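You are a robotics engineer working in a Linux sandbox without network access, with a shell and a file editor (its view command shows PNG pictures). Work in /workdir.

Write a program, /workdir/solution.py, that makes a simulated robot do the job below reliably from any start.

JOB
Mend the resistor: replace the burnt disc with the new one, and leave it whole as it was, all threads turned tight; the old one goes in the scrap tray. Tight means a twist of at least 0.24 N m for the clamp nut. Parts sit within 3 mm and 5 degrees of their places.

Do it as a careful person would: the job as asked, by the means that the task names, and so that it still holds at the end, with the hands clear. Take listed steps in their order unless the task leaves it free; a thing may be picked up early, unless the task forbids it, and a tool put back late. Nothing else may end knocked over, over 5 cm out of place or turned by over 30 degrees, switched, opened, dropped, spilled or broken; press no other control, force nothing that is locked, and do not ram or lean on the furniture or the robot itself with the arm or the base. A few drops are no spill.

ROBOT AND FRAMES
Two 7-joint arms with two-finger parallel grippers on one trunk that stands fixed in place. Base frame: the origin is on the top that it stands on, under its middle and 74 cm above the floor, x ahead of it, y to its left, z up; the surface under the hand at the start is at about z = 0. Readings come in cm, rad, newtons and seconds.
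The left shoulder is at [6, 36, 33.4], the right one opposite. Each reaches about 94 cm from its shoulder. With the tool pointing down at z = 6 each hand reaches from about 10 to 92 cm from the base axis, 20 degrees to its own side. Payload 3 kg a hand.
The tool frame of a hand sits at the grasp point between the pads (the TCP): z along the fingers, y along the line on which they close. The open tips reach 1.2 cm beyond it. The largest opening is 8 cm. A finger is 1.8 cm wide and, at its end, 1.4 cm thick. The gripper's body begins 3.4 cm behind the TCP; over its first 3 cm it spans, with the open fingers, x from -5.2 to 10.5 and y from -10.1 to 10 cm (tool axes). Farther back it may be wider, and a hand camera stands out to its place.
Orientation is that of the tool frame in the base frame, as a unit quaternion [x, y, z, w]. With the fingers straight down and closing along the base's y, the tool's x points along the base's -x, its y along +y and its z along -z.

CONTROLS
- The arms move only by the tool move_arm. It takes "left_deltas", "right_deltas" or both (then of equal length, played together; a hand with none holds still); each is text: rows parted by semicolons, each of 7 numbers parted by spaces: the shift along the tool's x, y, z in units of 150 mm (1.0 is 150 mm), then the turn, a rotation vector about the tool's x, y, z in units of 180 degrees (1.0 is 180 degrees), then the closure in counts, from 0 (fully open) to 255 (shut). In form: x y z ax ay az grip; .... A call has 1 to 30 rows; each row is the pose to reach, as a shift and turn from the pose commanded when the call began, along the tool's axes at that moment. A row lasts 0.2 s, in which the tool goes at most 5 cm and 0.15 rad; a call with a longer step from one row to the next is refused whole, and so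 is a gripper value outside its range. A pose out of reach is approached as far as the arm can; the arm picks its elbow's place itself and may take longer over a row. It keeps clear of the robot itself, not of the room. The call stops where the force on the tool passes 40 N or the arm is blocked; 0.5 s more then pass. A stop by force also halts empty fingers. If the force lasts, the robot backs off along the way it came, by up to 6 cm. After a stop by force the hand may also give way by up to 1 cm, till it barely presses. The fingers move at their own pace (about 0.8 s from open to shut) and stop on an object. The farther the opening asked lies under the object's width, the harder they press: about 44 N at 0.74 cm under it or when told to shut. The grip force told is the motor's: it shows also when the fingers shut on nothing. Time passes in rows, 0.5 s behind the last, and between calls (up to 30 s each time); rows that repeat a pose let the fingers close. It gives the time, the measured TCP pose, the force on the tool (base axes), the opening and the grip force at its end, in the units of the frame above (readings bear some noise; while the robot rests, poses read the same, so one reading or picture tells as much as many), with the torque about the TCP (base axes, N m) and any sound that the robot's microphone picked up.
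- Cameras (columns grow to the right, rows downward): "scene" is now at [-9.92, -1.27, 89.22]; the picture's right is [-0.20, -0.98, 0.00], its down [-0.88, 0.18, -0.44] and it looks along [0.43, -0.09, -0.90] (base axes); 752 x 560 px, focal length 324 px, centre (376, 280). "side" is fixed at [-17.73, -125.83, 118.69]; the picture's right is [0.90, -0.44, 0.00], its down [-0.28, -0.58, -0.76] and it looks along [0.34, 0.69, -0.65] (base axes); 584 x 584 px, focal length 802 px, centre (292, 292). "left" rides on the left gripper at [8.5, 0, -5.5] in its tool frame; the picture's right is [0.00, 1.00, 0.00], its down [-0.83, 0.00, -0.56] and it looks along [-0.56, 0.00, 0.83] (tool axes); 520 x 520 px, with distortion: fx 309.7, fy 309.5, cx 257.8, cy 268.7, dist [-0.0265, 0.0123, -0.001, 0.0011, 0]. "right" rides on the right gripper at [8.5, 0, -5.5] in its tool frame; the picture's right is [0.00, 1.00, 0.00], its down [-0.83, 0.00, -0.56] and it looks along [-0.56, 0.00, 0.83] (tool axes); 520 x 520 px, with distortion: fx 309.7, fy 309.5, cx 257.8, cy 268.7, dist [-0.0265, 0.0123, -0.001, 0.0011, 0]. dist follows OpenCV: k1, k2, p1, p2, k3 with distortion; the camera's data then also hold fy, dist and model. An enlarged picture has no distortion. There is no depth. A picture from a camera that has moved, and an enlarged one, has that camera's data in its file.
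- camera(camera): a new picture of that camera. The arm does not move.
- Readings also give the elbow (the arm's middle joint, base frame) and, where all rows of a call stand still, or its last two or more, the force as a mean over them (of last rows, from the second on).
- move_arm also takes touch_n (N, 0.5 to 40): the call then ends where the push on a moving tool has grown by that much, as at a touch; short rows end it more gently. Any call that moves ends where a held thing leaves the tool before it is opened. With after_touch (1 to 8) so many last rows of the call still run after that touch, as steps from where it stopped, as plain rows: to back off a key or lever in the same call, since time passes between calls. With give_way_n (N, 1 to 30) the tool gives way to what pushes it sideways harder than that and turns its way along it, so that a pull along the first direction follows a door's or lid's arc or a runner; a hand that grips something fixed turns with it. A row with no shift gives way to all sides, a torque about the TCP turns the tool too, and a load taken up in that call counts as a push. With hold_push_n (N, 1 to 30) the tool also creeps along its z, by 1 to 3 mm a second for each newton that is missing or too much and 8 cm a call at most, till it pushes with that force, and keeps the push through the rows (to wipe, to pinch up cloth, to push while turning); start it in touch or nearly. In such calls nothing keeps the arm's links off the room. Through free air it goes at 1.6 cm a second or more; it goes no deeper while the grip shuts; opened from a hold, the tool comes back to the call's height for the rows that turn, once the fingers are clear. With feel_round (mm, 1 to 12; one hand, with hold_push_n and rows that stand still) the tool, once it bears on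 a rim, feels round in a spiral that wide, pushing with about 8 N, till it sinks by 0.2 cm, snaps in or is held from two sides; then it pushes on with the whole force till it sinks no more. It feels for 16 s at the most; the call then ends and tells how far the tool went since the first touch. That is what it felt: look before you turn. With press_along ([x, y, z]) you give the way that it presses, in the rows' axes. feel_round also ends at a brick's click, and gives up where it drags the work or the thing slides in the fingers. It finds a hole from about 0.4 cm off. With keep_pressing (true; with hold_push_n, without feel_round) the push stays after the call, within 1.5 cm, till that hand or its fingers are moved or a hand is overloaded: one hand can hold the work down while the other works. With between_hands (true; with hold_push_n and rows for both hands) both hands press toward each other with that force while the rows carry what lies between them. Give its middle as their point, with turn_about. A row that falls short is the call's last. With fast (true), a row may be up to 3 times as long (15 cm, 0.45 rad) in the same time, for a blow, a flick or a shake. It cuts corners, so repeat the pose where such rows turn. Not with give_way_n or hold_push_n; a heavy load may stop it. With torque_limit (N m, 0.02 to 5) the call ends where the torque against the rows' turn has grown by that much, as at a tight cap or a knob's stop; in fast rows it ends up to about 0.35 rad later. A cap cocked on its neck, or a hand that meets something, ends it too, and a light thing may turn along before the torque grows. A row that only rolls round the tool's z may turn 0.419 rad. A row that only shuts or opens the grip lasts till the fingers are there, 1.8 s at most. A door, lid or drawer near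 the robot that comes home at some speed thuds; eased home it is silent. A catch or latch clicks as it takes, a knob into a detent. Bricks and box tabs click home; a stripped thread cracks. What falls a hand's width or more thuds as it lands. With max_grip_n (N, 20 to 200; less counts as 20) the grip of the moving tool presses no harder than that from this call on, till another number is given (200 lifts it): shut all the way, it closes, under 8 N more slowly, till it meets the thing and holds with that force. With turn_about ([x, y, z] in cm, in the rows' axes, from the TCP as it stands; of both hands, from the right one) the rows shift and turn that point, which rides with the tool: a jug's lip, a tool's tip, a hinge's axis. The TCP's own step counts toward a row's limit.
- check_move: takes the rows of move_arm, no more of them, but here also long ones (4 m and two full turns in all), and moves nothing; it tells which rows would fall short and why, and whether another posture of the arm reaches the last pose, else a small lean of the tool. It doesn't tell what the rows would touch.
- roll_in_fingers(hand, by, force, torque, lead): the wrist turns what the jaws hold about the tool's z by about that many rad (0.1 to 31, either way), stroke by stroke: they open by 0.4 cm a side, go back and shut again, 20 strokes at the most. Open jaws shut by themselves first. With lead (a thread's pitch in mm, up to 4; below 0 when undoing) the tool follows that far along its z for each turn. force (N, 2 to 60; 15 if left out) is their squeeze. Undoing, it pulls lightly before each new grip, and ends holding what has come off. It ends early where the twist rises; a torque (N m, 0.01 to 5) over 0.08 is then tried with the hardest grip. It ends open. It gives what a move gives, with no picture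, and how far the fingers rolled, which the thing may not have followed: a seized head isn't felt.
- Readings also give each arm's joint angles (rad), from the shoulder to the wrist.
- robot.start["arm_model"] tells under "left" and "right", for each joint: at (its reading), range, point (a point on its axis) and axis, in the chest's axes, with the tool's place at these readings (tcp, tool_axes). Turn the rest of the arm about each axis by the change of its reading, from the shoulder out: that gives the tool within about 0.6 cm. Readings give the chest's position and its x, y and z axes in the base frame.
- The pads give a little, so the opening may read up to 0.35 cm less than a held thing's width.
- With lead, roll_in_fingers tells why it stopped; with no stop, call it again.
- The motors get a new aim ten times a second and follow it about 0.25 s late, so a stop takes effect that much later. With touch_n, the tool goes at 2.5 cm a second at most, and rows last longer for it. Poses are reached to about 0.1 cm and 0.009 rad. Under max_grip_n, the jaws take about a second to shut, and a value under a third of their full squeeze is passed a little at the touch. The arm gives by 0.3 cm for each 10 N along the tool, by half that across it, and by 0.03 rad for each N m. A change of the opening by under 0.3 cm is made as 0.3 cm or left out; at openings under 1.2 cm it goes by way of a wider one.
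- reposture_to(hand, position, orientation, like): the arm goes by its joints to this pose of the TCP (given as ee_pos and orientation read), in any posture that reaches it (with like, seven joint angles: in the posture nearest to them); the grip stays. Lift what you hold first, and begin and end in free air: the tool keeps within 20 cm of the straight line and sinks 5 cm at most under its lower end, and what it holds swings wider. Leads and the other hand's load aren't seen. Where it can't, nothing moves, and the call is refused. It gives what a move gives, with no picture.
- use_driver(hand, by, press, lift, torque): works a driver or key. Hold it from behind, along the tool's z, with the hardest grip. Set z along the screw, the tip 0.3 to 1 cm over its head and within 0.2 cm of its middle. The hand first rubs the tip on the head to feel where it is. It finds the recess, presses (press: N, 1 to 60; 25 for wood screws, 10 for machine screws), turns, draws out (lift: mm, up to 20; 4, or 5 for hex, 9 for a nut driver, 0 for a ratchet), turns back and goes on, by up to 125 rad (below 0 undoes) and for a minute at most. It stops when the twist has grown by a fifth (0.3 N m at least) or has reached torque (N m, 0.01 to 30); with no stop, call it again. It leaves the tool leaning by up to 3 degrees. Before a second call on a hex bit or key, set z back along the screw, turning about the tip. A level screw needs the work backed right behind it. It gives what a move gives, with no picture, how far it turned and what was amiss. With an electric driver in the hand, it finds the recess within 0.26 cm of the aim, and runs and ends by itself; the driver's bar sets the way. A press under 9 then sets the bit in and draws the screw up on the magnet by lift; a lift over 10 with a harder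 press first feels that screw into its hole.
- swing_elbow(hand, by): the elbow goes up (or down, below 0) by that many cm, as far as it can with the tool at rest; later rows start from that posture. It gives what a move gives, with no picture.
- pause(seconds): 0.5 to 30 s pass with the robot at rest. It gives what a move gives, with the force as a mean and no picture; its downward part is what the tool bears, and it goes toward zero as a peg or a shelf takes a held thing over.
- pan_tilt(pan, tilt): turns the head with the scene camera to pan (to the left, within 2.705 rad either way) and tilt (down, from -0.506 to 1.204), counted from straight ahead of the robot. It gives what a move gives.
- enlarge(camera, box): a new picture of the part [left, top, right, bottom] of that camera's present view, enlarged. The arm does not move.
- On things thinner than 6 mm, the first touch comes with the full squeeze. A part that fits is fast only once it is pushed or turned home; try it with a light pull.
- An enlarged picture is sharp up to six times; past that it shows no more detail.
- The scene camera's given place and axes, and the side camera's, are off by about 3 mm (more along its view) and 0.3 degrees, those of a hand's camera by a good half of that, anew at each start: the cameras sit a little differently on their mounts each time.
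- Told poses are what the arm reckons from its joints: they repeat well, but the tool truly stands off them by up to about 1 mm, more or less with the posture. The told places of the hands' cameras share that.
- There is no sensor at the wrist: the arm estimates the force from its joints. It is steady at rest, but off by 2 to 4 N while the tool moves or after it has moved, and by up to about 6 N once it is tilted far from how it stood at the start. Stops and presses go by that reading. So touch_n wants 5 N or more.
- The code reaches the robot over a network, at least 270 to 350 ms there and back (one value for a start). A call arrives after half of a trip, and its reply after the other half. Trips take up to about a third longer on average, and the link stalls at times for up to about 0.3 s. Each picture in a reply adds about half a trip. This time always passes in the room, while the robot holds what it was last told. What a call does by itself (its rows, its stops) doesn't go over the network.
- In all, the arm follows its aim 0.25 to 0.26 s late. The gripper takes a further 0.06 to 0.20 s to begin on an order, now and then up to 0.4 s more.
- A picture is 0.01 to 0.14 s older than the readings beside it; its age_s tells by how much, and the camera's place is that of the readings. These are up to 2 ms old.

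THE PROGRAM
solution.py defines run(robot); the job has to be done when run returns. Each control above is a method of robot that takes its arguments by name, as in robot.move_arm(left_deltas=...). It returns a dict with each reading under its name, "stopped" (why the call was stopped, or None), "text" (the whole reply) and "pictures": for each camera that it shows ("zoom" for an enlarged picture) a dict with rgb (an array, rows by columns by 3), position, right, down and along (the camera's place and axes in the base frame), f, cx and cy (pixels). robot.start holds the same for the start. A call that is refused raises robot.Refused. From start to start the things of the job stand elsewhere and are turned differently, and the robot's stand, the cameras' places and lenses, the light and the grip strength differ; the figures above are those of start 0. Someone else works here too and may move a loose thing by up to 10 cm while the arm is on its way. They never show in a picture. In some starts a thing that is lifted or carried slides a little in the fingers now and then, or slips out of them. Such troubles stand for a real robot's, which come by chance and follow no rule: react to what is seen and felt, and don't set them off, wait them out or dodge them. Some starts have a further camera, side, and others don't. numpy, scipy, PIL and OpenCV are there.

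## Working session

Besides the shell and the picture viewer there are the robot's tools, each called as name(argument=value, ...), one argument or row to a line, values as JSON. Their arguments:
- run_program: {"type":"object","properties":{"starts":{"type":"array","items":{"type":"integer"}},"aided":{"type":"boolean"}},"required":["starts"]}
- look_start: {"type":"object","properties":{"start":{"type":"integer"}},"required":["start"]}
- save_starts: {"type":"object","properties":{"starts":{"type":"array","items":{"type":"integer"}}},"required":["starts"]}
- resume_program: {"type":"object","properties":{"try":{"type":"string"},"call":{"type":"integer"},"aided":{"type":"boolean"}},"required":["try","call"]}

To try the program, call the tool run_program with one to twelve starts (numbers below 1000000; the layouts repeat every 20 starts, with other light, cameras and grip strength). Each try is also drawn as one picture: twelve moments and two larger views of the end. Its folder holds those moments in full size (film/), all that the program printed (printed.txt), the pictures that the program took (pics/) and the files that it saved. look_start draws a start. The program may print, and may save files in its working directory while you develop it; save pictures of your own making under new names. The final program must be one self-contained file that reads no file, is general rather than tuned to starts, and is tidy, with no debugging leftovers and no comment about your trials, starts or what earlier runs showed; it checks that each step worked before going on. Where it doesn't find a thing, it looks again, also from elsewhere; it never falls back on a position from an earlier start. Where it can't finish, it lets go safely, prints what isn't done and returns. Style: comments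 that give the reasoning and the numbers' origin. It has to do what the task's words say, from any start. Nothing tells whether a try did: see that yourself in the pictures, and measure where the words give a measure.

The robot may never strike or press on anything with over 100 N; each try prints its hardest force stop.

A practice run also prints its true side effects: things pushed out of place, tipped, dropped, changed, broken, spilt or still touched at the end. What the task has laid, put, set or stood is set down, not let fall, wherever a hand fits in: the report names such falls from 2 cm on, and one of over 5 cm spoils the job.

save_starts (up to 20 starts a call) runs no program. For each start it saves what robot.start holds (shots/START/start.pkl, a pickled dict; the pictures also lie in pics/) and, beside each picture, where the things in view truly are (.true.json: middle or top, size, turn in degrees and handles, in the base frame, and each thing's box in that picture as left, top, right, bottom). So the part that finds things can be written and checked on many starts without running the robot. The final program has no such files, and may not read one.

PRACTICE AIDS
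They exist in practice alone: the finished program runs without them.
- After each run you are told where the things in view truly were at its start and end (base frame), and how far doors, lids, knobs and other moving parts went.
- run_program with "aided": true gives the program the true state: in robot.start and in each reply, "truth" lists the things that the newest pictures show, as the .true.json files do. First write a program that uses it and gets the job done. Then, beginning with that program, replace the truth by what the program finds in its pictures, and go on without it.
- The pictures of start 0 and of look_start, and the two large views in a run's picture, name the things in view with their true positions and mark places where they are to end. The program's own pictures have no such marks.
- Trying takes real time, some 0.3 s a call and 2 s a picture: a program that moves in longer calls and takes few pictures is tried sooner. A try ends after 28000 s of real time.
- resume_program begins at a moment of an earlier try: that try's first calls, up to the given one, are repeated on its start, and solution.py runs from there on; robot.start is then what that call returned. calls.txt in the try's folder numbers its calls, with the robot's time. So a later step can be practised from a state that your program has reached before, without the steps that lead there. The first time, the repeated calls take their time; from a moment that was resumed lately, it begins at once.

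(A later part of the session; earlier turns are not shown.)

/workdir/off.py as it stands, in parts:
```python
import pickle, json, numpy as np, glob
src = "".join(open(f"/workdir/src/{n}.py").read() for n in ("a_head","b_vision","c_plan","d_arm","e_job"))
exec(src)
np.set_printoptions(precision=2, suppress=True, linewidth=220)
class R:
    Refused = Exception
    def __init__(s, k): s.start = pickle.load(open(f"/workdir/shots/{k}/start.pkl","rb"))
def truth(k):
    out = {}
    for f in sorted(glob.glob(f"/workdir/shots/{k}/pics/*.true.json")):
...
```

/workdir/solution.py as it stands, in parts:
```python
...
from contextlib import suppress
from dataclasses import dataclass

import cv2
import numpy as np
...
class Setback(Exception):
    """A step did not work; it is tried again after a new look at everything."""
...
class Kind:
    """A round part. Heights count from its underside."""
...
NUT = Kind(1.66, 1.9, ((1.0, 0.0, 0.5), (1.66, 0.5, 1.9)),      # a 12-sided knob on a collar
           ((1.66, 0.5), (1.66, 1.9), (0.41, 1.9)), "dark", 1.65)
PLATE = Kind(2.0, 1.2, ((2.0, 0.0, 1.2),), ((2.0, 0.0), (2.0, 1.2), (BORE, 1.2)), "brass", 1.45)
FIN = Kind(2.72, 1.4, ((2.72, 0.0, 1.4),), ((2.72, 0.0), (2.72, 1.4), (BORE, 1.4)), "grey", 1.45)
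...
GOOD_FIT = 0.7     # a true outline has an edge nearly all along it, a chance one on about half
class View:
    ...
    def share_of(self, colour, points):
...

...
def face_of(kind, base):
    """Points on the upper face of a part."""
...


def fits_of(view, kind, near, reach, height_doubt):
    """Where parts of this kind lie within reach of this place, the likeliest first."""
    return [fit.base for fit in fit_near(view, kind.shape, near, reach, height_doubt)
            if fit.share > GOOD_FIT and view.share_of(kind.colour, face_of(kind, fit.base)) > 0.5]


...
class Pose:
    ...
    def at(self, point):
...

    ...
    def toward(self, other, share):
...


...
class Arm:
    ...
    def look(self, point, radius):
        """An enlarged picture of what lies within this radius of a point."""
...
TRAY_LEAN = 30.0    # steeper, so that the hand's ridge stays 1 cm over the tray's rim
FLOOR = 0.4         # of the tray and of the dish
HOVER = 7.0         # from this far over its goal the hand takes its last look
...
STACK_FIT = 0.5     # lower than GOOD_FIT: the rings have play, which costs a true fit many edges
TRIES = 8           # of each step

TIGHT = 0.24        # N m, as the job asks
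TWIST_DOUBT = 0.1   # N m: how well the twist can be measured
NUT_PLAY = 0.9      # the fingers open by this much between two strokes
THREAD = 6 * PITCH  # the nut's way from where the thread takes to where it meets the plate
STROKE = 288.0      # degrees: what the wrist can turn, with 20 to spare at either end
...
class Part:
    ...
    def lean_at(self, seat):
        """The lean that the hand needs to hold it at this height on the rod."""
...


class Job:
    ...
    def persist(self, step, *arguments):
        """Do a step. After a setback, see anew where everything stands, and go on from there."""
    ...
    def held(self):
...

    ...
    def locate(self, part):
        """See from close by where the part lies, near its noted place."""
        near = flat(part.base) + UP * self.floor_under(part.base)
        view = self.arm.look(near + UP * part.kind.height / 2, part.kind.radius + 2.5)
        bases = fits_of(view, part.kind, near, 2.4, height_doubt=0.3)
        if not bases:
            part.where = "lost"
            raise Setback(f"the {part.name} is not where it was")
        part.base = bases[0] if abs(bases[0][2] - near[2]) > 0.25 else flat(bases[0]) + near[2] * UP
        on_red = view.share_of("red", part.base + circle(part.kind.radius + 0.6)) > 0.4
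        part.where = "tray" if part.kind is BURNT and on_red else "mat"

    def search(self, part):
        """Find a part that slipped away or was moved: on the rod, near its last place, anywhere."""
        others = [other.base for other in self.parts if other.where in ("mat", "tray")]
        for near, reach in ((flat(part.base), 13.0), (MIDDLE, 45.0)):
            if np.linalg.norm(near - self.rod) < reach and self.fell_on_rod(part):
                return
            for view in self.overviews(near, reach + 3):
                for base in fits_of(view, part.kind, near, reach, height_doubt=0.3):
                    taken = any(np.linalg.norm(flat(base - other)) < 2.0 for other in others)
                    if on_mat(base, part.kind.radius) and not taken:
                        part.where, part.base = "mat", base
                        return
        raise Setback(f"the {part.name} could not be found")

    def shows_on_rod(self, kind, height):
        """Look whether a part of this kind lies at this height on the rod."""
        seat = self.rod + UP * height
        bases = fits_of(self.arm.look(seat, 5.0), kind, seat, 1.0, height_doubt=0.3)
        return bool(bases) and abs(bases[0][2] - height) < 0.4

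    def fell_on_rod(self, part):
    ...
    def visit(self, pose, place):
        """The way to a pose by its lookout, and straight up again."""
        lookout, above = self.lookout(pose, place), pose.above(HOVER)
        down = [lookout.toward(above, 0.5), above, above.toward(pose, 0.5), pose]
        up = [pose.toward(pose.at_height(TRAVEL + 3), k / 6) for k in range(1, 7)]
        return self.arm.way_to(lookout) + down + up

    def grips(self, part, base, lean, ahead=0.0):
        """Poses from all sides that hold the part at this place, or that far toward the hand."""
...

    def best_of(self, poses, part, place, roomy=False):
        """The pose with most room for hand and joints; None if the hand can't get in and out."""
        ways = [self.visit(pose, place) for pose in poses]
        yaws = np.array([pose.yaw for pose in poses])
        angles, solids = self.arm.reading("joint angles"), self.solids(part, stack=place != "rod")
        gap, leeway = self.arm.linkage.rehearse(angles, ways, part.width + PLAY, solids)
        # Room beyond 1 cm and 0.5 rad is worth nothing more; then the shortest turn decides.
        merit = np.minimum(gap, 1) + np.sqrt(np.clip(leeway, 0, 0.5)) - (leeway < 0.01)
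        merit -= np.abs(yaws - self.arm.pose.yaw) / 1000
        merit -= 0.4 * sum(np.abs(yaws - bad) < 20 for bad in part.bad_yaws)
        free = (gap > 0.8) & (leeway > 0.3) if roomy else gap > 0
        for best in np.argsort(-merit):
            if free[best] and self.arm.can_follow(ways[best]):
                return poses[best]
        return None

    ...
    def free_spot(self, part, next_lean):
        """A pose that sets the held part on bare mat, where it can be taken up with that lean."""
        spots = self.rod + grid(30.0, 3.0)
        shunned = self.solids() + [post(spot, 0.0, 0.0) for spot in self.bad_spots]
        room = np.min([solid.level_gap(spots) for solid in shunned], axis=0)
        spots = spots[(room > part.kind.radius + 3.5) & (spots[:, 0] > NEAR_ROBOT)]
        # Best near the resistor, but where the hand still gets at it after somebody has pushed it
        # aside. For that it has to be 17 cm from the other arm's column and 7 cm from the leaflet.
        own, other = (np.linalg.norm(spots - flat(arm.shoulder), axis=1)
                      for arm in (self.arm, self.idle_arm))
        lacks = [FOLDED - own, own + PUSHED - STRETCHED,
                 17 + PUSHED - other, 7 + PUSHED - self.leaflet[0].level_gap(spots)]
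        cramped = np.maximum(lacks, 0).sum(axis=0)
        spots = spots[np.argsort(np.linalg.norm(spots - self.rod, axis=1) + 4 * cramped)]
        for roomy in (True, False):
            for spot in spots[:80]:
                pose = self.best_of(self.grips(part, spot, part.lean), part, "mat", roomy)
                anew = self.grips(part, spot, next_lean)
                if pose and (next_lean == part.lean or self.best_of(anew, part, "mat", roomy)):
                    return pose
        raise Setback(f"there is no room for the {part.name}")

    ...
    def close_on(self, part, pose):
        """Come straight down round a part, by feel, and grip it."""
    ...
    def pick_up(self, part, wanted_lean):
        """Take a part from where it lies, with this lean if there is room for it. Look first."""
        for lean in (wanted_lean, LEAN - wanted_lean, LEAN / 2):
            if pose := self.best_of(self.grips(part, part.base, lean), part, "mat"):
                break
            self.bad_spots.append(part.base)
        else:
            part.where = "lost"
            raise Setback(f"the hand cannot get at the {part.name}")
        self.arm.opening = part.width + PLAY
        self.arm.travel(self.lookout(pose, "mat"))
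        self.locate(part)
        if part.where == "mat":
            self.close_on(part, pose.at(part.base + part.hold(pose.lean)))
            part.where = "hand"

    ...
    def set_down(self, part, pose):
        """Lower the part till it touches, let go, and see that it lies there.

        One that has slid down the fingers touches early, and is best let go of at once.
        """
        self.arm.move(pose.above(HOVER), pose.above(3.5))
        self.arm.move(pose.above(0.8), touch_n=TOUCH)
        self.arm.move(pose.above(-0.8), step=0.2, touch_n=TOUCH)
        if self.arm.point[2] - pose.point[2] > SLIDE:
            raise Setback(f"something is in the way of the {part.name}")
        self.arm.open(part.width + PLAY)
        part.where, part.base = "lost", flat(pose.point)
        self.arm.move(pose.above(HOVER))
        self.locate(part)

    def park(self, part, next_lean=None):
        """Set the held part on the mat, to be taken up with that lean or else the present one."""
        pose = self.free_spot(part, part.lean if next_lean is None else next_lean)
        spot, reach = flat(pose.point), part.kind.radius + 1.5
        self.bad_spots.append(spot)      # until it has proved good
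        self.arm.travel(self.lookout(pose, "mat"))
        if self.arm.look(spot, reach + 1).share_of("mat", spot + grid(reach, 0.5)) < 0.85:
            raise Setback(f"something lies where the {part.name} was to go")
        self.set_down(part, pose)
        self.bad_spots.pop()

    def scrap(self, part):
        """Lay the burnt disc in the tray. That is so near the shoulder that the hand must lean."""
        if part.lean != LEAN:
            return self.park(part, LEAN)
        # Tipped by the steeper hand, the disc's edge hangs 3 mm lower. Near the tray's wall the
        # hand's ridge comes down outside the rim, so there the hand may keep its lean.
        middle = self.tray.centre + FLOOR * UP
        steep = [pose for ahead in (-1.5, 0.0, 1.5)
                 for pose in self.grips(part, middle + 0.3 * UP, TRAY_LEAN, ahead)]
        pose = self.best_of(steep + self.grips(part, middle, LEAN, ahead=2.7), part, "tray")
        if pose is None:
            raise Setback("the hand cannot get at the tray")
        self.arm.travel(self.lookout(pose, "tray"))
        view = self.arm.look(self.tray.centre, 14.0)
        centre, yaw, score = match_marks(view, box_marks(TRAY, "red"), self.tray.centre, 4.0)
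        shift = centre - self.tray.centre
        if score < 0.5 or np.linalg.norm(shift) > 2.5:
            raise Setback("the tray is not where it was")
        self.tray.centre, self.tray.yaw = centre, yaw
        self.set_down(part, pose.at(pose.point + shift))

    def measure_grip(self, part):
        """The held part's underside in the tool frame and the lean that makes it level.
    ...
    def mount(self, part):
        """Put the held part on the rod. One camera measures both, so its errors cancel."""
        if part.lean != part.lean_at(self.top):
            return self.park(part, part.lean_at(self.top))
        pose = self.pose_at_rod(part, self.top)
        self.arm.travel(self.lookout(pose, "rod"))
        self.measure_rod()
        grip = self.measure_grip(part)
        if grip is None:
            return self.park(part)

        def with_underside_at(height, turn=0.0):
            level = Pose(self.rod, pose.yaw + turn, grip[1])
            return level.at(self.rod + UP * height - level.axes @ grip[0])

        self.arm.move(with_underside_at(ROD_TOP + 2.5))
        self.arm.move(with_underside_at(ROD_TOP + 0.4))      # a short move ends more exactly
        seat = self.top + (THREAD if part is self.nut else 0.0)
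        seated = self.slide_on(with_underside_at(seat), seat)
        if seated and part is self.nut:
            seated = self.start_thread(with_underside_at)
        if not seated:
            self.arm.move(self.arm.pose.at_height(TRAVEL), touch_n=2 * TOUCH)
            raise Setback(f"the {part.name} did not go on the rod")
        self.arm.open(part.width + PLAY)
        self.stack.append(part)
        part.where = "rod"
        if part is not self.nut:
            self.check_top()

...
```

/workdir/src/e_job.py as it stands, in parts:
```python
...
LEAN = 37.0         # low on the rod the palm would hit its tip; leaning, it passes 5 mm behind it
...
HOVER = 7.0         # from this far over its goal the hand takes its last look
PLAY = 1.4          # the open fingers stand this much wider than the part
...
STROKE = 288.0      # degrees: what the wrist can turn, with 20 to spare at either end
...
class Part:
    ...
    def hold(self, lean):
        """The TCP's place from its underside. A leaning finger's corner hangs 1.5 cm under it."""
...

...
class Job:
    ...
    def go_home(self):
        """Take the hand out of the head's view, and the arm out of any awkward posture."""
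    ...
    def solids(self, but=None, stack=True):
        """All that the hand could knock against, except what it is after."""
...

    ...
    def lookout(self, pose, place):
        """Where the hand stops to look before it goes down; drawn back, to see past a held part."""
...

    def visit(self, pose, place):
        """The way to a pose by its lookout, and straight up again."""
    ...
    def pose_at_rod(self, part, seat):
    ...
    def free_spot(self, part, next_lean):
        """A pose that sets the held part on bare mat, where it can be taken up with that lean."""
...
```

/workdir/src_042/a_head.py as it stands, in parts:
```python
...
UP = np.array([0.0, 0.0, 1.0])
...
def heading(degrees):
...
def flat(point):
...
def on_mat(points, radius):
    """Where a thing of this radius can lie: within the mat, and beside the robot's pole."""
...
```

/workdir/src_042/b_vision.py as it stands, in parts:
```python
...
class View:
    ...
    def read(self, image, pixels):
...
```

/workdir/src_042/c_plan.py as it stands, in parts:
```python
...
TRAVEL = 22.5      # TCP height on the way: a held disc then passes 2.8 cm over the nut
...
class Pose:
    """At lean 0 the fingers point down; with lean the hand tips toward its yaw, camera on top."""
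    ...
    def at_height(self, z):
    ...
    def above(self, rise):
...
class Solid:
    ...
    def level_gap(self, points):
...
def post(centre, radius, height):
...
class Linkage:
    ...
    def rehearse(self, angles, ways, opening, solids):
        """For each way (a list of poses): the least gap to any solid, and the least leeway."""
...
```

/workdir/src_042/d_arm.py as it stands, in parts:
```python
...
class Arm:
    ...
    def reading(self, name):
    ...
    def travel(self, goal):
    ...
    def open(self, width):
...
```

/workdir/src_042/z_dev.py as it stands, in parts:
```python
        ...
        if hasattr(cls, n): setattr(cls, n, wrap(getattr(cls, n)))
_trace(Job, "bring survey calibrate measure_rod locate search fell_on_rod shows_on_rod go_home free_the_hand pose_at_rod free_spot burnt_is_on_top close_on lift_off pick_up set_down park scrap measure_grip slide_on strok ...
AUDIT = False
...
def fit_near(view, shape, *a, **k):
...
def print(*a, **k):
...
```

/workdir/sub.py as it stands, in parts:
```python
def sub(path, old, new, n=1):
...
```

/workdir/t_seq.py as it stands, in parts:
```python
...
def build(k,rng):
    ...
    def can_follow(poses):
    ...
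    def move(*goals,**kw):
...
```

```bash
cd /workdir && cat > t_push.py <<'EOF'
# which last resorts rescue pushed parts that the planner cannot get at
import sys, numpy as np, t_seq
from t_seq import *
def prepare(k,seed):
    rng=np.random.default_rng(1000*seed+k); job=build(k,rng); arm=job.arm
    job.go_home(); arm.travel(Pose(job.rod+UP*TRAVEL,job.stroke_yaw+STROKE)); off=[]
    for _ in range(4):
        part=job.stack[-1]
        pose=job.pose_at_rod(part,job.top-part.kind.height); arm.travel(pose.at_height(TRAVEL)); job.stack.pop(); part.where,part.lean="hand",pose.lean
        pose=job.free_spot(part,part.lean); arm.travel(job.lookout(pose,"mat")); arm.move(pose.above(HOVER)); part.where,part.base="mat",flat(pose.point); off.append(part)
    job.stack.pop().where="tray"
    return job,[job.new_disc]+off[::-1],rng
def best_gap(job,part,lean,solids,step=15):
    poses=[Pose(part.base+part.hold(lean),yaw,lean) for yaw in job.stroke_yaw+np.arange(-15,315,step)]
    ways=[job.visit(p,"mat") for p in poses]
    gap,lee=job.arm.linkage.rehearse(job.arm.reading("joint angles"),ways,part.width+PLAY,solids)
    for b in np.argsort(-gap):
        if lee[b]>=0 and job.arm.can_follow(ways[b]): return round(float(gap[b]),1)
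    return -9
for k in eval(sys.argv[1]):
    job,order,rng=prepare(k,int(sys.argv[2])); job.go_home()
    for part in order:
        home=part.base
        for n in range(8):
            for _ in range(60):
                p=flat(home)+rng.uniform(6,10)*heading(rng.uniform(0,360))
                if min(s.level_gap(p) for s in job.solids(but=part) if s.centre[2]<1)>part.kind.radius+.3 and on_mat(p,part.kind.radius): break
            part.base=p
            if any(best_gap(job,part,l,job.solids(part))>0 for l in (LEAN,0,LEAN/2)): print("ok"); continue
            S=job.solids(part); exact=S[:-1]+[post(job.rod,3.5,job.top+.3),post(job.rod,1.3,17.5)]
            print("BAD",k,part.name,p[:2],"plain",[best_gap(job,part,l,S) for l in (-20,0,9,18.5,28,37,46)],"exact",[best_gap(job,part,l,exact) for l in (-20,0,9,18.5,28,37,46)],flush=True)
        part.where="rod"; job.stack.append(part)
EOF
(for k in "range(0,5)" "range(5,10)" "range(10,15)" "range(15,20)"; do OMP_NUM_THREADS=1 timeout 560 python3 t_push.py "$k" 1 > tmp/push_$(echo $k | tr -dc 0-9).txt 2>&1 & done; wait); cat tmp/push_*.txt | grep -c ^ok; cat tmp/push_*.txt | grep -v ^ok
```

```text
756
BAD 0 upper fin [11.8 22. ] plain [6.7, -9, -9, -9, -9, -9, 6.4] exact [6.7, -9, -9, -9, -9, -9, 6.4]
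BAD 2 new disc [14.9 31.6] plain [-9, -9, -9, -9, -9, -9, -9] exact [-9, -9, -9, -9, -9, -9, -9]
BAD 4 new disc [19.  30.2] plain [-9, -9, -9, -9, -9, -9, -9] exact [-9, -9, -9, -9, -9, -9, -9]
BAD 4 new disc [19.7 32.3] plain [-9, -9, -9, -9, -9, -9, -9] exact [-9, -9, -9, -9, -9, -9, -9]
BAD 4 top disc [44.9 -6.4] plain [1.5, -1.7, -1.3, -0.8, 0.3, 0.0, -0.1] exact [1.5, -1.0, -1.3, -0.8, 0.3, 1.1, 0.0]
BAD 4 top disc [43.1 -3.6] plain [0.2, -1.3, -1.2, -0.3, -1.0, -2.0, -3.0] exact [0.2, -1.1, -0.8, 0.3, -0.7, -2.0, -2.4]
BAD 4 clamp nut [23.4 -2.2] plain [0.4, -0.6, -0.1, -0.1, -0.1, -0.1, 0.4] exact [0.4, -0.6, -0.1, -0.1, -0.1, -0.1, 0.4]
BAD 10 new disc [15.2 34.3] plain [-9, -9, -9, -9, -9, -9, -9] exact [-9, -9, -9, -9, -9, -9, -9]
BAD 10 new disc [16.9 35.4] plain [-9, -9, -9, -9, -9, -9, -9] exact [-9, -9, -9, -9, -9, -9, -9]
BAD 10 new disc [17.1 36.9] plain [-9, -9, -9, -9, -9, -9, -9] exact [-9, -9, -9, -9, -9, -9, -9]
BAD 10 new disc [14.6 34.9] plain [-9, -9, -9, -9, -9, -9, -9] exact [-9, -9, -9, -9, -9, -9, -9]
BAD 11 new disc [13.8 26.9] plain [-9, -9, -9, -9, -9, -9, -9] exact [-9, -9, -9, -9, -9, -9, -9]
BAD 11 new disc [10.8 24. ] plain [-9, -9, -9, -9, -9, -9, -9] exact [-9, -9, -9, -9, -9, -9, -9]
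BAD 11 new disc [13.4 26.8] plain [-9, -9, -9, -9, -9, -9, -9] exact [-9, -9, -9, -9, -9, -9, -9]
BAD 12 clamp nut [30.4  3.1] plain [0.2, -1.4, -1.8, -0.7, -0.5, -0.1, -0.4] exact [0.2, -1.4, -1.1, -0.5, -0.5, -0.1, -0.4]
BAD 13 new disc [34.5 46.2] plain [-9, -9, -9, -9, -1.2, -0.9, -1.7] exact [-9, -9, -9, -9, 0.1, -0.6, -1.1]
BAD 13 new disc [35.5 46.3] plain [-9, -9, -9, -9, -0.9, -0.9, -2.5] exact [-9, -9, -9, -9, -0.6, -0.5, -1.3]
BAD 13 pressure plate [13.2 25. ] plain [-9, -9, -9, -9, -9, -9, -9] exact [-9, -9, -9, -9, -9, -9, -9]
BAD 14 new disc [12.9 24.2] plain [-9, -9, -9, -9, -9, -9, -9] exact [-9, -9, -9, -9, -9, -9, -9]
BAD 14 new disc [13.3 22.1] plain [-0.8, -9, -9, -9, -9, -0.3, -0.3] exact [-0.8, -9, -9, -9, -9, -0.3, -0.3]
BAD 14 new disc [19.5 34. ] plain [-9, -9, -9, -9, -9, -9, -9] exact [-9, -9, -9, -9, -9, -9, -9]
BAD 14 new disc [14.4 21.7] plain [-0.7, -0.5, -9, -9, -0.4, -0.3, -0.3] exact [-0.7, -0.5, -9, -9, -0.4, -0.3, -0.3]
BAD 14 new disc [20.5 34.3] plain [-0.9, -9, -9, -9, -9, -9, -9] exact [-0.9, -9, -9, -9, -9, -9, -9]
BAD 14 top disc [42.3 -3.8] plain [-0.5, -2.0, -1.4, -0.2, -0.7, -2.4, -2.3] exact [-0.5, -1.0, -0.1, 0.3, -0.7, -2.4, -2.3]
BAD 17 clamp nut [29.7  2.4] plain [0.5, -1.7, -1.9, -0.9, -0.4, -0.2, 0.7] exact [0.5, -1.5, -1.1, -0.4, -0.4, -0.2, 0.7]
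BAD 18 new disc [19.4 38.3] plain [-9, -9, -9, -9, -9, -9, -9] exact [-9, -9, -9, -9, -9, -9, -9]
BAD 18 new disc [15.9 35.8] plain [-9, -9, -9, -9, -9, -9, -9] exact [-9, -9, -9, -9, -9, -9, -9]
BAD 18 new disc [19.1 38.4] plain [-9, -9, -9, -9, -9, -9, -9] exact [-9, -9, -9, -9, -9, -9, -9]
BAD 18 upper fin [44.7  9.8] plain [-1.8, -1.1, -1.6, -1.9, -1.6, -1.9, -1.7] exact [-1.2, -1.0, -1.6, -1.9, -1.5, -0.2, -0.3]
BAD 19 new disc [15.4 37.3] plain [-9, -9, -9, -9, -9, -9, -9] exact [-9, -9, -9, -9, -9, -9, -9]
BAD 19 new disc [14.4 35.6] plain [-9, -9, -9, -9, -9, -9, -9] exact [-9, -9, -9, -9, -9, -9, -9]
BAD 19 new disc [14.8 36.8] plain [-9, -9, -9, -9, -9, -9, -9] exact [-9, -9, -9, -9, -9, -9, -9]
BAD 19 new disc [14.8 37.8] plain [-9, -9, -9, -9, -9, -9, -9] exact [-9, -9, -9, -9, -9, -9, -9]
BAD 19 new disc [13.8 34.8] plain [-9, -9, -9, -9, -9, -9, -9] exact [-9, -9, -9, -9, -9, -9, -9]
BAD 5 new disc [18.6 28.9] plain [-9, -9, -9, -9, -9, -9, -9] exact [-9, -9, -9, -9, -9, -9, -9]
BAD 5 upper fin [ 10.7 -13.9] plain [-9, -9, -9, -9, -9, -9, 6.2] exact [-9, -9, -9, -9, -9, -9, 6.2]
BAD 5 top disc [41.9 12.1] plain [-0.9, -1.0, 0.3, -0.4, -1.1, -0.1, 1.5] exact [-0.1, 0.6, 0.3, -0.2, 0.3, 0.9, 1.5]
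BAD 7 upper fin [42.2  9.8] plain [-0.2, -0.6, -1.3, -1.4, -0.8, -0.3, -0.0] exact [0.3, -0.5, -1.3, -0.9, -0.3, 0.7, 0.7]
BAD 7 upper fin [40.7  4.8] plain [-1.5, -2.1, -1.4, -2.0, -1.0, -1.9, -1.0] exact [-0.4, -1.4, -1.4, -0.6, 0.2, -0.6, -0.3]
BAD 8 top disc [45.8 21. ] plain [0.2, -0.3, -1.3, -1.0, -0.0, -0.1, -0.5] exact [1.0, -0.3, -1.3, -1.0, -0.0, 0.0, 0.0]
BAD 9 upper fin [48.7 16.7] plain [-1.1, -1.8, -2.3, -1.9, -1.2, -1.0, -0.2] exact [-1.1, -1.8, -2.3, -1.9, -1.2, -1.0, -0.2]
BAD 9 upper fin [63.2 16.5] plain [-6.5, -9.0, -8.5, -7.3, -5.1, -3.2, -2.3] exact [-6.5, -9.0, -8.5, -7.3, -5.1, -3.2, -2.3]
BAD 9 upper fin [63.8 26.4] plain [-3.9, -9, -9, -4.0, -2.5, -3.2, -3.3] exact [-3.9, -9, -9, -4.0, -2.5, -3.2, -3.3]
BAD 9 pressure plate [49.8 16.2] plain [-2.0, -2.5, -2.8, -2.4, -1.7, -1.5, -0.4] exact [-2.0, -2.5, -2.8, -2.4, -1.7, -1.5, -0.4]
```

```bash
cd /workdir && cat > pushes.py <<'EOF'
import glob,re,numpy as np
tot=0
for f in sorted(glob.glob("runs/*/log.txt")):
    L=open(f).read().split("\n")
    if not any(l.startswith("     truth") for l in L): continue
    tot+=1; last={}
    for l in L:
        if l.startswith("  #"): call=l.split()[0]
        if l.startswith("     truth"):
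            for t in l[11:].split("; "):
                m=re.match(r"(.*) \[(.*)\] ",t)
                if not m: continue
                name,p=m.group(1),np.array(eval(m.group(2)))
                if name in("blue disc","cooling fin") and abs(p[0]-31)<2 and p[2]>5: continue
                q=last.get(name)
                if q is not None and q[2]<2 and p[2]<2 and np.linalg.norm(p-q)>2.5: print(f.split("/")[1],call,name,q,p,"%.1f"%np.linalg.norm(p-q))
                last[name]=p
print(tot)
EOF
python3 pushes.py; grep -h "Setback" runs/0{39,43,50}*/printed.txt | sed 's/.*Setback: //' | sort | uniq -c | sort -rn
```

```text
018_start0 #165 brass pressure plate [32.7 15.1  0.6] [26.6 13.2  0.6] 6.4
030_start17 #183 brass pressure plate [37.3 12.5  0.6] [43.9 14.8  0.6] 7.0
031_start30 #198 clamp nut [19.   2.5  1. ] [21.6  7.7  1. ] 5.8
031_start35 #201 clamp nut [19.1  2.5  1. ] [9.8 3.7 1. ] 9.4
034_start40 #160 cooling fin [34.1 15.5  0.7] [43.4 18.8  0.7] 9.9
034_start53 #292 clamp nut [26.1 22.5  1. ] [31.9 23.3  1. ] 5.9
034_start55 #186 brass pressure plate [22.  11.6  0.6] [27.3 10.9  0.6] 5.3
037_start47 #191 brass pressure plate [38.2 23.5  0.6] [43.3 20.3  0.6] 6.0
037_start50 #191 blue disc [31.1 17.5  1.1] [40.  20.   1.1] 9.2
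037_start52 #190 brass pressure plate [22.  12.6  0.6] [18.6 21.7  0.6] 9.7
042_start61 #189 blue disc [34.1  4.6  1.1] [33.8  8.3  1.1] 3.7
042_start61 #190 blue disc [33.8  8.3  1.1] [33.5 13.   1.1] 4.7
054_start224 #176 new disc [37.8 14.1  1.1] [41.6  6.7  1.1] 8.3
107
     11 the part slipped out of the fingers.
      8 the hand cannot get at the upper fin.
      4 something is in the way of the clamp nut.
      3 the pressure plate is not where it was.
      3 the fingers did not get round the pressure plate.
      3 the clamp nut could not be found.
      2 the arm fell short of a pose.
      1 the upper fin is not where it was.
      1 the upper fin did not go on the rod.
      1 the tray is not where it was.
      1 the fingers did not get round the upper fin.
      1 the fingers did not get round the new disc.
      1 the arm was stopped (stopped in row 1 (right hand): the force on the tool passed its limit at 40 N (the readings are from after the stop); the commanded pose is now the measured one).
```

```bash
cd /workdir && cp -r src src_054 && cat sub.py && cat > ed.py <<'EOF'
from sub import *
sub(H,'''PLATE = Kind(''','''UPTURNED = Kind(1.66, 1.9, ((1.66, 0.0, 1.4), (1.0, 1.4, 1.9)),     # the nut, collar uppermost
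                ((1.66, 0.0), (1.66, 1.4), (1.0, 1.9), (0.41, 1.9)), "dark", 1.45)
PLATE = Kind(''')
sub(V,'''def fits_of(view, kind, near, reach, height_doubt):
    """Where parts of this kind lie within reach of this place, the likeliest first."""
    return [fit.base for fit in fit_near(view, kind.shape, near, reach, height_doubt)
            if fit.share > GOOD_FIT and view.share_of(kind.colour, face_of(kind, fit.base)) > 0.5]
''','''def sightings(view, kinds, near, reach):
    """Base and kind of such parts within reach of this place, the likeliest first."""
    fits = [(fit, kind) for kind in kinds for fit in fit_near(view, kind.shape, near, reach, 0.3)]
    return [(fit.base, kind) for fit, kind in sorted(fits, key=lambda pair: -pair[0].share)
            if fit.share > GOOD_FIT and view.share_of(kind.colour, face_of(kind, fit.base)) > 0.5]
''')
sub(E,'''        bases = fits_of(view, part.kind, near, 2.4, height_doubt=0.3)
        if not bases:
            part.where = "lost"
            raise Setback(f"the {part.name} is not where it was")
        part.base = bases[0] if abs(bases[0][2] - near[2]) > 0.25 else flat(bases[0]) + near[2] * UP
''','''        seen = sightings(view, [NUT, UPTURNED] if part is self.nut else [part.kind], near, 2.4)
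        if not seen:
            part.where = "lost"
            raise Setback(f"the {part.name} is not where it was")
        base, part.kind = seen[0]
        part.base = base if abs(base[2] - near[2]) > 0.25 else flat(base) + near[2] * UP
''')
sub(E,'''for base in fits_of(view, part.kind, near, reach, height_doubt=0.3):''','''for base, _ in sightings(view, [part.kind], near, reach):''')
sub(E,'''        bases = fits_of(self.arm.look(seat, 5.0), kind, seat, 1.0, height_doubt=0.3)
        return bool(bases) and abs(bases[0][2] - height) < 0.4
''','''        seen = sightings(self.arm.look(seat, 5.0), [kind], seat, 1.0)
        return bool(seen) and np.linalg.norm((seen[0][0] - seat) / [0.8, 0.8, 0.4]) < 1
''')
sub(E,'''        down = [lookout.toward(above, 0.5), above, above.toward(pose, 0.5), pose]
''','''        down = [lookout.toward(above, 0.5), above, above.toward(pose, 0.5), pose]
        if self.held and self.held.kind is UPTURNED:
            down += [Pose(pose.point, pose.yaw, lean) for lean in (BACK_LEAN, 15.0, FULL_LEAN)]
''')
sub(E,'''    def best_of(self, poses, part, place, roomy=False):''','''    def best_of(self, poses, part, place, room=CLEAR):''')
sub(E,'''        free = (gap > 0.8) & (leeway > 0.3) if roomy else gap > 0
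''','''        free = (gap > room[0]) & (leeway > room[1])
''')
sub(E,'''        room = np.min([solid.level_gap(spots) for solid in shunned], axis=0)
        spots = spots[(room > part.kind.radius + 3.5)''','''        gaps = np.min([solid.level_gap(spots) for solid in shunned], axis=0)
        spots = spots[(gaps > part.kind.radius + 3.5)''')
sub(E,'''        for roomy in (True, False):
            for spot in spots[:80]:
                pose = self.best_of(self.grips(part, spot, part.lean), part, "mat", roomy)
                anew = self.grips(part, spot, next_lean)
                if pose and (next_lean == part.lean or self.best_of(anew, part, "mat", roomy)):
                    return pose
''','''        for room, spot in product((ROOMY, CLEAR), spots[:80]):
            pose = self.best_of(self.grips(part, spot, part.lean), part, "mat", room)
            anew = self.grips(part, spot, next_lean)
            if pose and (next_lean == part.lean or self.best_of(anew, part, "mat", room)):
                return pose
''')
sub(H,'''from dataclasses import dataclass
''','''from dataclasses import dataclass
from itertools import product
''')
sub(E,'''        for lean in (wanted_lean, LEAN - wanted_lean, LEAN / 2):
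            if pose := self.best_of(self.grips(part, part.base, lean), part, "mat"):
''','''        for room, lean in product((CLEAR, NARROW), (wanted_lean, LEAN - wanted_lean, LEAN / 2)):
            if pose := self.best_of(self.grips(part, part.base, lean), part, "mat", room):
''')
sub(E,'''TRIES = 8           # of each step
''','''TRIES = 8           # of each step

# The least gap (cm) and leeway of the joints (rad) on a way. The narrow one, a last resort, uses up
# the margin round the stack. Where no leeway is asked, the robot's own check of the way decides.
ROOMY, CLEAR, NARROW = (0.8, 0.3), (0.0, -np.inf), (-0.8, -np.inf)
''')
sub(E,'''FLOOR = 0.4 ''','''FULL_LEAN = 52.0    # on the mat, the ridge then stays 5 mm over it
BACK_LEAN = -25.0   # the same for the camera's side
FLOOR = 0.4 ''')
sub(E,'''        """Lower the part till it touches, let go, and see that it lies there.
''','''        """Lower the part till it touches, let go and rise.
''')
sub(E,'''        self.arm.move(pose.above(HOVER))
        self.locate(part)

''','''        self.arm.move(pose.above(HOVER))

''')
sub(E,'''        self.set_down(part, pose)
        self.bad_spots.pop()
''','''        self.set_down(part, pose)
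        self.locate(part)
        self.bad_spots.pop()

    def turn_over(self, nut):
        """Right the upturned nut: tip it onto its side, and from there onto its collar.

        The hand tips it by 77 degrees each time; from 64 degrees on, it falls the rest by itself.
        """
        self.park(nut)
        yaw, spot = self.arm.pose.yaw, nut.base
        if nut.kind is UPTURNED:
            # It pivots on an edge that hangs 2 cm under the TCP and 1.2 cm beyond it.
            for place in (spot, spot - heading(yaw)):
                grip = Pose(place + nut.hold(BACK_LEAN), yaw, BACK_LEAN)
                self.arm.move(grip.above(HOVER))
                self.close_on(nut, grip)
                nut.where = "hand"
                self.set_down(nut, Pose(spot + 2 * UP, yaw, FULL_LEAN))
            self.locate(nut)
''')
sub(E,'''        self.set_down(part, pose.at(pose.point + shift))
''','''        self.set_down(part, pose.at(pose.point + shift))
        self.locate(part)
''')
sub(E,'''        if part.lean != part.lean_at(self.top):
            return self.park(part, part.lean_at(self.top))
''','''        if part.kind is UPTURNED:
            return self.turn_over(part)
        if part.lean != part.lean_at(self.top):
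            return self.park(part, part.lean_at(self.top))
''')
EOF
python3 ed.py && cat > src/t_flip.py <<'EOF'


# test: after the nut has come off, turn it upside down on the mat, and have it righted again
def _test_mend(self):
    self.persist(self.get_ready); self.persist(self.calibrate)
    nut = self.nut
    self.persist(self.bring, nut, "mat")
    for k in range(6):
        self.pick_up(nut, 0.0)
        seen = nut.kind
        print("round", k, "seen as", "UPTURNED" if seen is UPTURNED else "NUT")
        nut.kind = UPTURNED
        park = self.park
        def forced(part):
            park(part); part.kind = UPTURNED
        self.park = forced
        try: self.turn_over(nut)
        finally: self.park = park
        print("   after", "UPTURNED" if nut.kind is UPTURNED else "NUT", [(t["centre"], t["tilt"]) for t in self.arm.reply.get("truth", []) if t["name"] == "clamp nut"])
        self.bad_spots.append(nut.base)
    self.go_home()
Job.mend = _test_mend
EOF
sed -i 's/ pick_up set_down park / pick_up set_down park turn_over /' src/z_dev.py && ./build.sh dev && cat src/t_flip.py >> solution.py && python3 -c "import solution" && echo ok
```

```text
def sub(path, old, new, n=1):
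    s = open(path).read()
    assert s.count(old) == n, (path, old, s.count(old))
    open(path, "w").write(s.replace(old, new))
A, E, C, H, V = "src/d_arm.py", "src/e_job.py", "src/c_plan.py", "src/a_head.py", "src/b_vision.py"
1493 solution.py
ok
```

run_program(
  starts=[3,9],
  aided=true,
)

```text
start 3: the program ran to its end; ended at 458 s after 361 calls; force stops 0; side effects: pulse nut is still touched; picture: runs/055_start3/film.png
truly, at the start (base frame, cm): blue disc middle [31.0, -5.5, 6.1], turned -90.0 degrees; cooling fin middle [31.0, -5.5, 7.9], turned -90.0 degrees; new disc middle [22.0, 13.3, 1.5], turned -30.0 degrees; cooling fin middle [31.0, -5.5, 11.5], turned -90.0 degrees; blue disc middle [31.0, -5.5, 13.3], turned -90.0 degrees; brass pressure plate middle [31.0, -5.5, 15.0], turned -90.0 degrees; clamp nut middle [31.0, -5.5, 16.5], turned -90.0 degrees; burnt disc middle [31.0, -5.5, 9.7], turned -90.0 degrees; pulse scrap top [33.0, -34.5, 0.4], turned -90.0 degrees; leaflet middle [56.2, -4.7, 13.3], turned -94.0 degrees; scrap tray middle [33.0, -34.5, 1.5], turned -90.0 degrees; resistor foot middle [31.0, -5.5, 8.5], turned -90.0 degrees
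truly, at the end (base frame, cm): blue disc middle [31.0, -5.5, 6.1], turned -90.0 degrees; cooling fin middle [31.0, -5.5, 7.9], turned -90.0 degrees; new disc middle [22.0, 13.3, 1.5], turned -30.0 degrees; cooling fin middle [31.0, -5.5, 11.5], turned -90.0 degrees; blue disc middle [31.0, -5.5, 13.3], turned -90.0 degrees; brass pressure plate middle [31.0, -5.5, 15.0], turned -90.0 degrees; clamp nut middle [40.1, 24.5, 1.0], turned -173.0 degrees; burnt disc middle [31.0, -5.5, 9.7], turned -90.0 degrees; pulse scrap top [33.0, -34.5, 0.4], turned -90.0 degrees; spares dish middle [22.0, 13.3, 0.8], turned -120.0 degrees; resistor foot middle [31.0, -5.5, 8.5], turned -90.0 degrees; leaflet middle [56.2, -4.7, 13.3], turned -94.0 degrees
#88 t=164 round 0 seen as NUT
#120 t=223    after NUT [([27.7, 24.5, 1.0], 180)]
#126 t=235 round 1 seen as UPTURNED
#157 t=291    after NUT [([33.8, 22.0, 1.0], 0)]
#163 t=303 round 2 seen as NUT
#191 t=357    after NUT []
#197 t=369 round 3 seen as UPTURNED
#361 t=369 The hand could not be cleared: there is no room for the clamp nut.
#361 t=369 Stopped: there is no room for the clamp nut. Not done: the clamp nut is not on the rod; the new disc is not on the rod; the burnt disc is not in the tray; the nut is not known to be tight.
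#361 t=369 end

start 9: the program ran to its end; ended at 321 s after 232 calls; force stops 0; side effects: pulse nut is still touched; picture: runs/055_start9/film.png
truly, at the start (base frame, cm): blue disc middle [26.0, -0.5, 6.1], turned -90.0 degrees; cooling fin middle [26.0, -0.5, 7.9], turned -90.0 degrees; new disc middle [26.5, 19.7, 1.5], turned -20.0 degrees; cooling fin middle [26.0, -0.5, 11.5], turned -90.0 degrees; blue disc middle [26.0, -0.5, 13.3], turned -90.0 degrees; brass pressure plate middle [26.0, -0.5, 15.0], turned -90.0 degrees; clamp nut middle [26.0, -0.5, 16.5], turned -90.0 degrees; burnt disc middle [26.0, -0.5, 9.7], turned -90.0 degrees; pulse scrap top [28.0, -29.5, 0.4], turned -90.0 degrees; leaflet middle [49.9, -11.1, 13.3], turned -89.0 degrees
truly, at the end (base frame, cm): blue disc middle [26.0, -0.5, 6.1], turned -90.0 degrees; cooling fin middle [26.0, -0.5, 7.9], turned -90.0 degrees; new disc middle [26.5, 19.7, 1.5], turned -20.0 degrees; cooling fin middle [26.0, -0.5, 11.5], turned -90.0 degrees; blue disc middle [26.0, -0.5, 13.3], turned -90.0 degrees; brass pressure plate middle [26.0, -0.5, 15.0], turned -90.0 degrees; clamp nut middle [41.0, 29.3, 1.0], turned 165.0 degrees; burnt disc middle [26.0, -0.5, 9.7], turned -90.0 degrees; pulse scrap top [28.0, -29.5, 0.4], turned -90.0 degrees; spares dish middle [26.5, 19.7, 0.8], turned -110.0 degrees; resistor foot middle [26.0, -0.5, 8.5], turned -90.0 degrees; leaflet middle [49.9, -11.1, 13.3], turned -89.0 degrees
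#88 t=172 round 0 seen as NUT
#126 t=239    after NUT [([41.0, 29.4, 1.0], 180)]
#132 t=251 round 1 seen as UPTURNED
#232 t=251 The hand could not be cleared: there is no room for the clamp nut.
#232 t=251 Stopped: there is no room for the clamp nut. Not done: the clamp nut is not on the rod; the new disc is not on the rod; the burnt disc is not in the tray; the nut is not known to be tight.
#232 t=251 end
```

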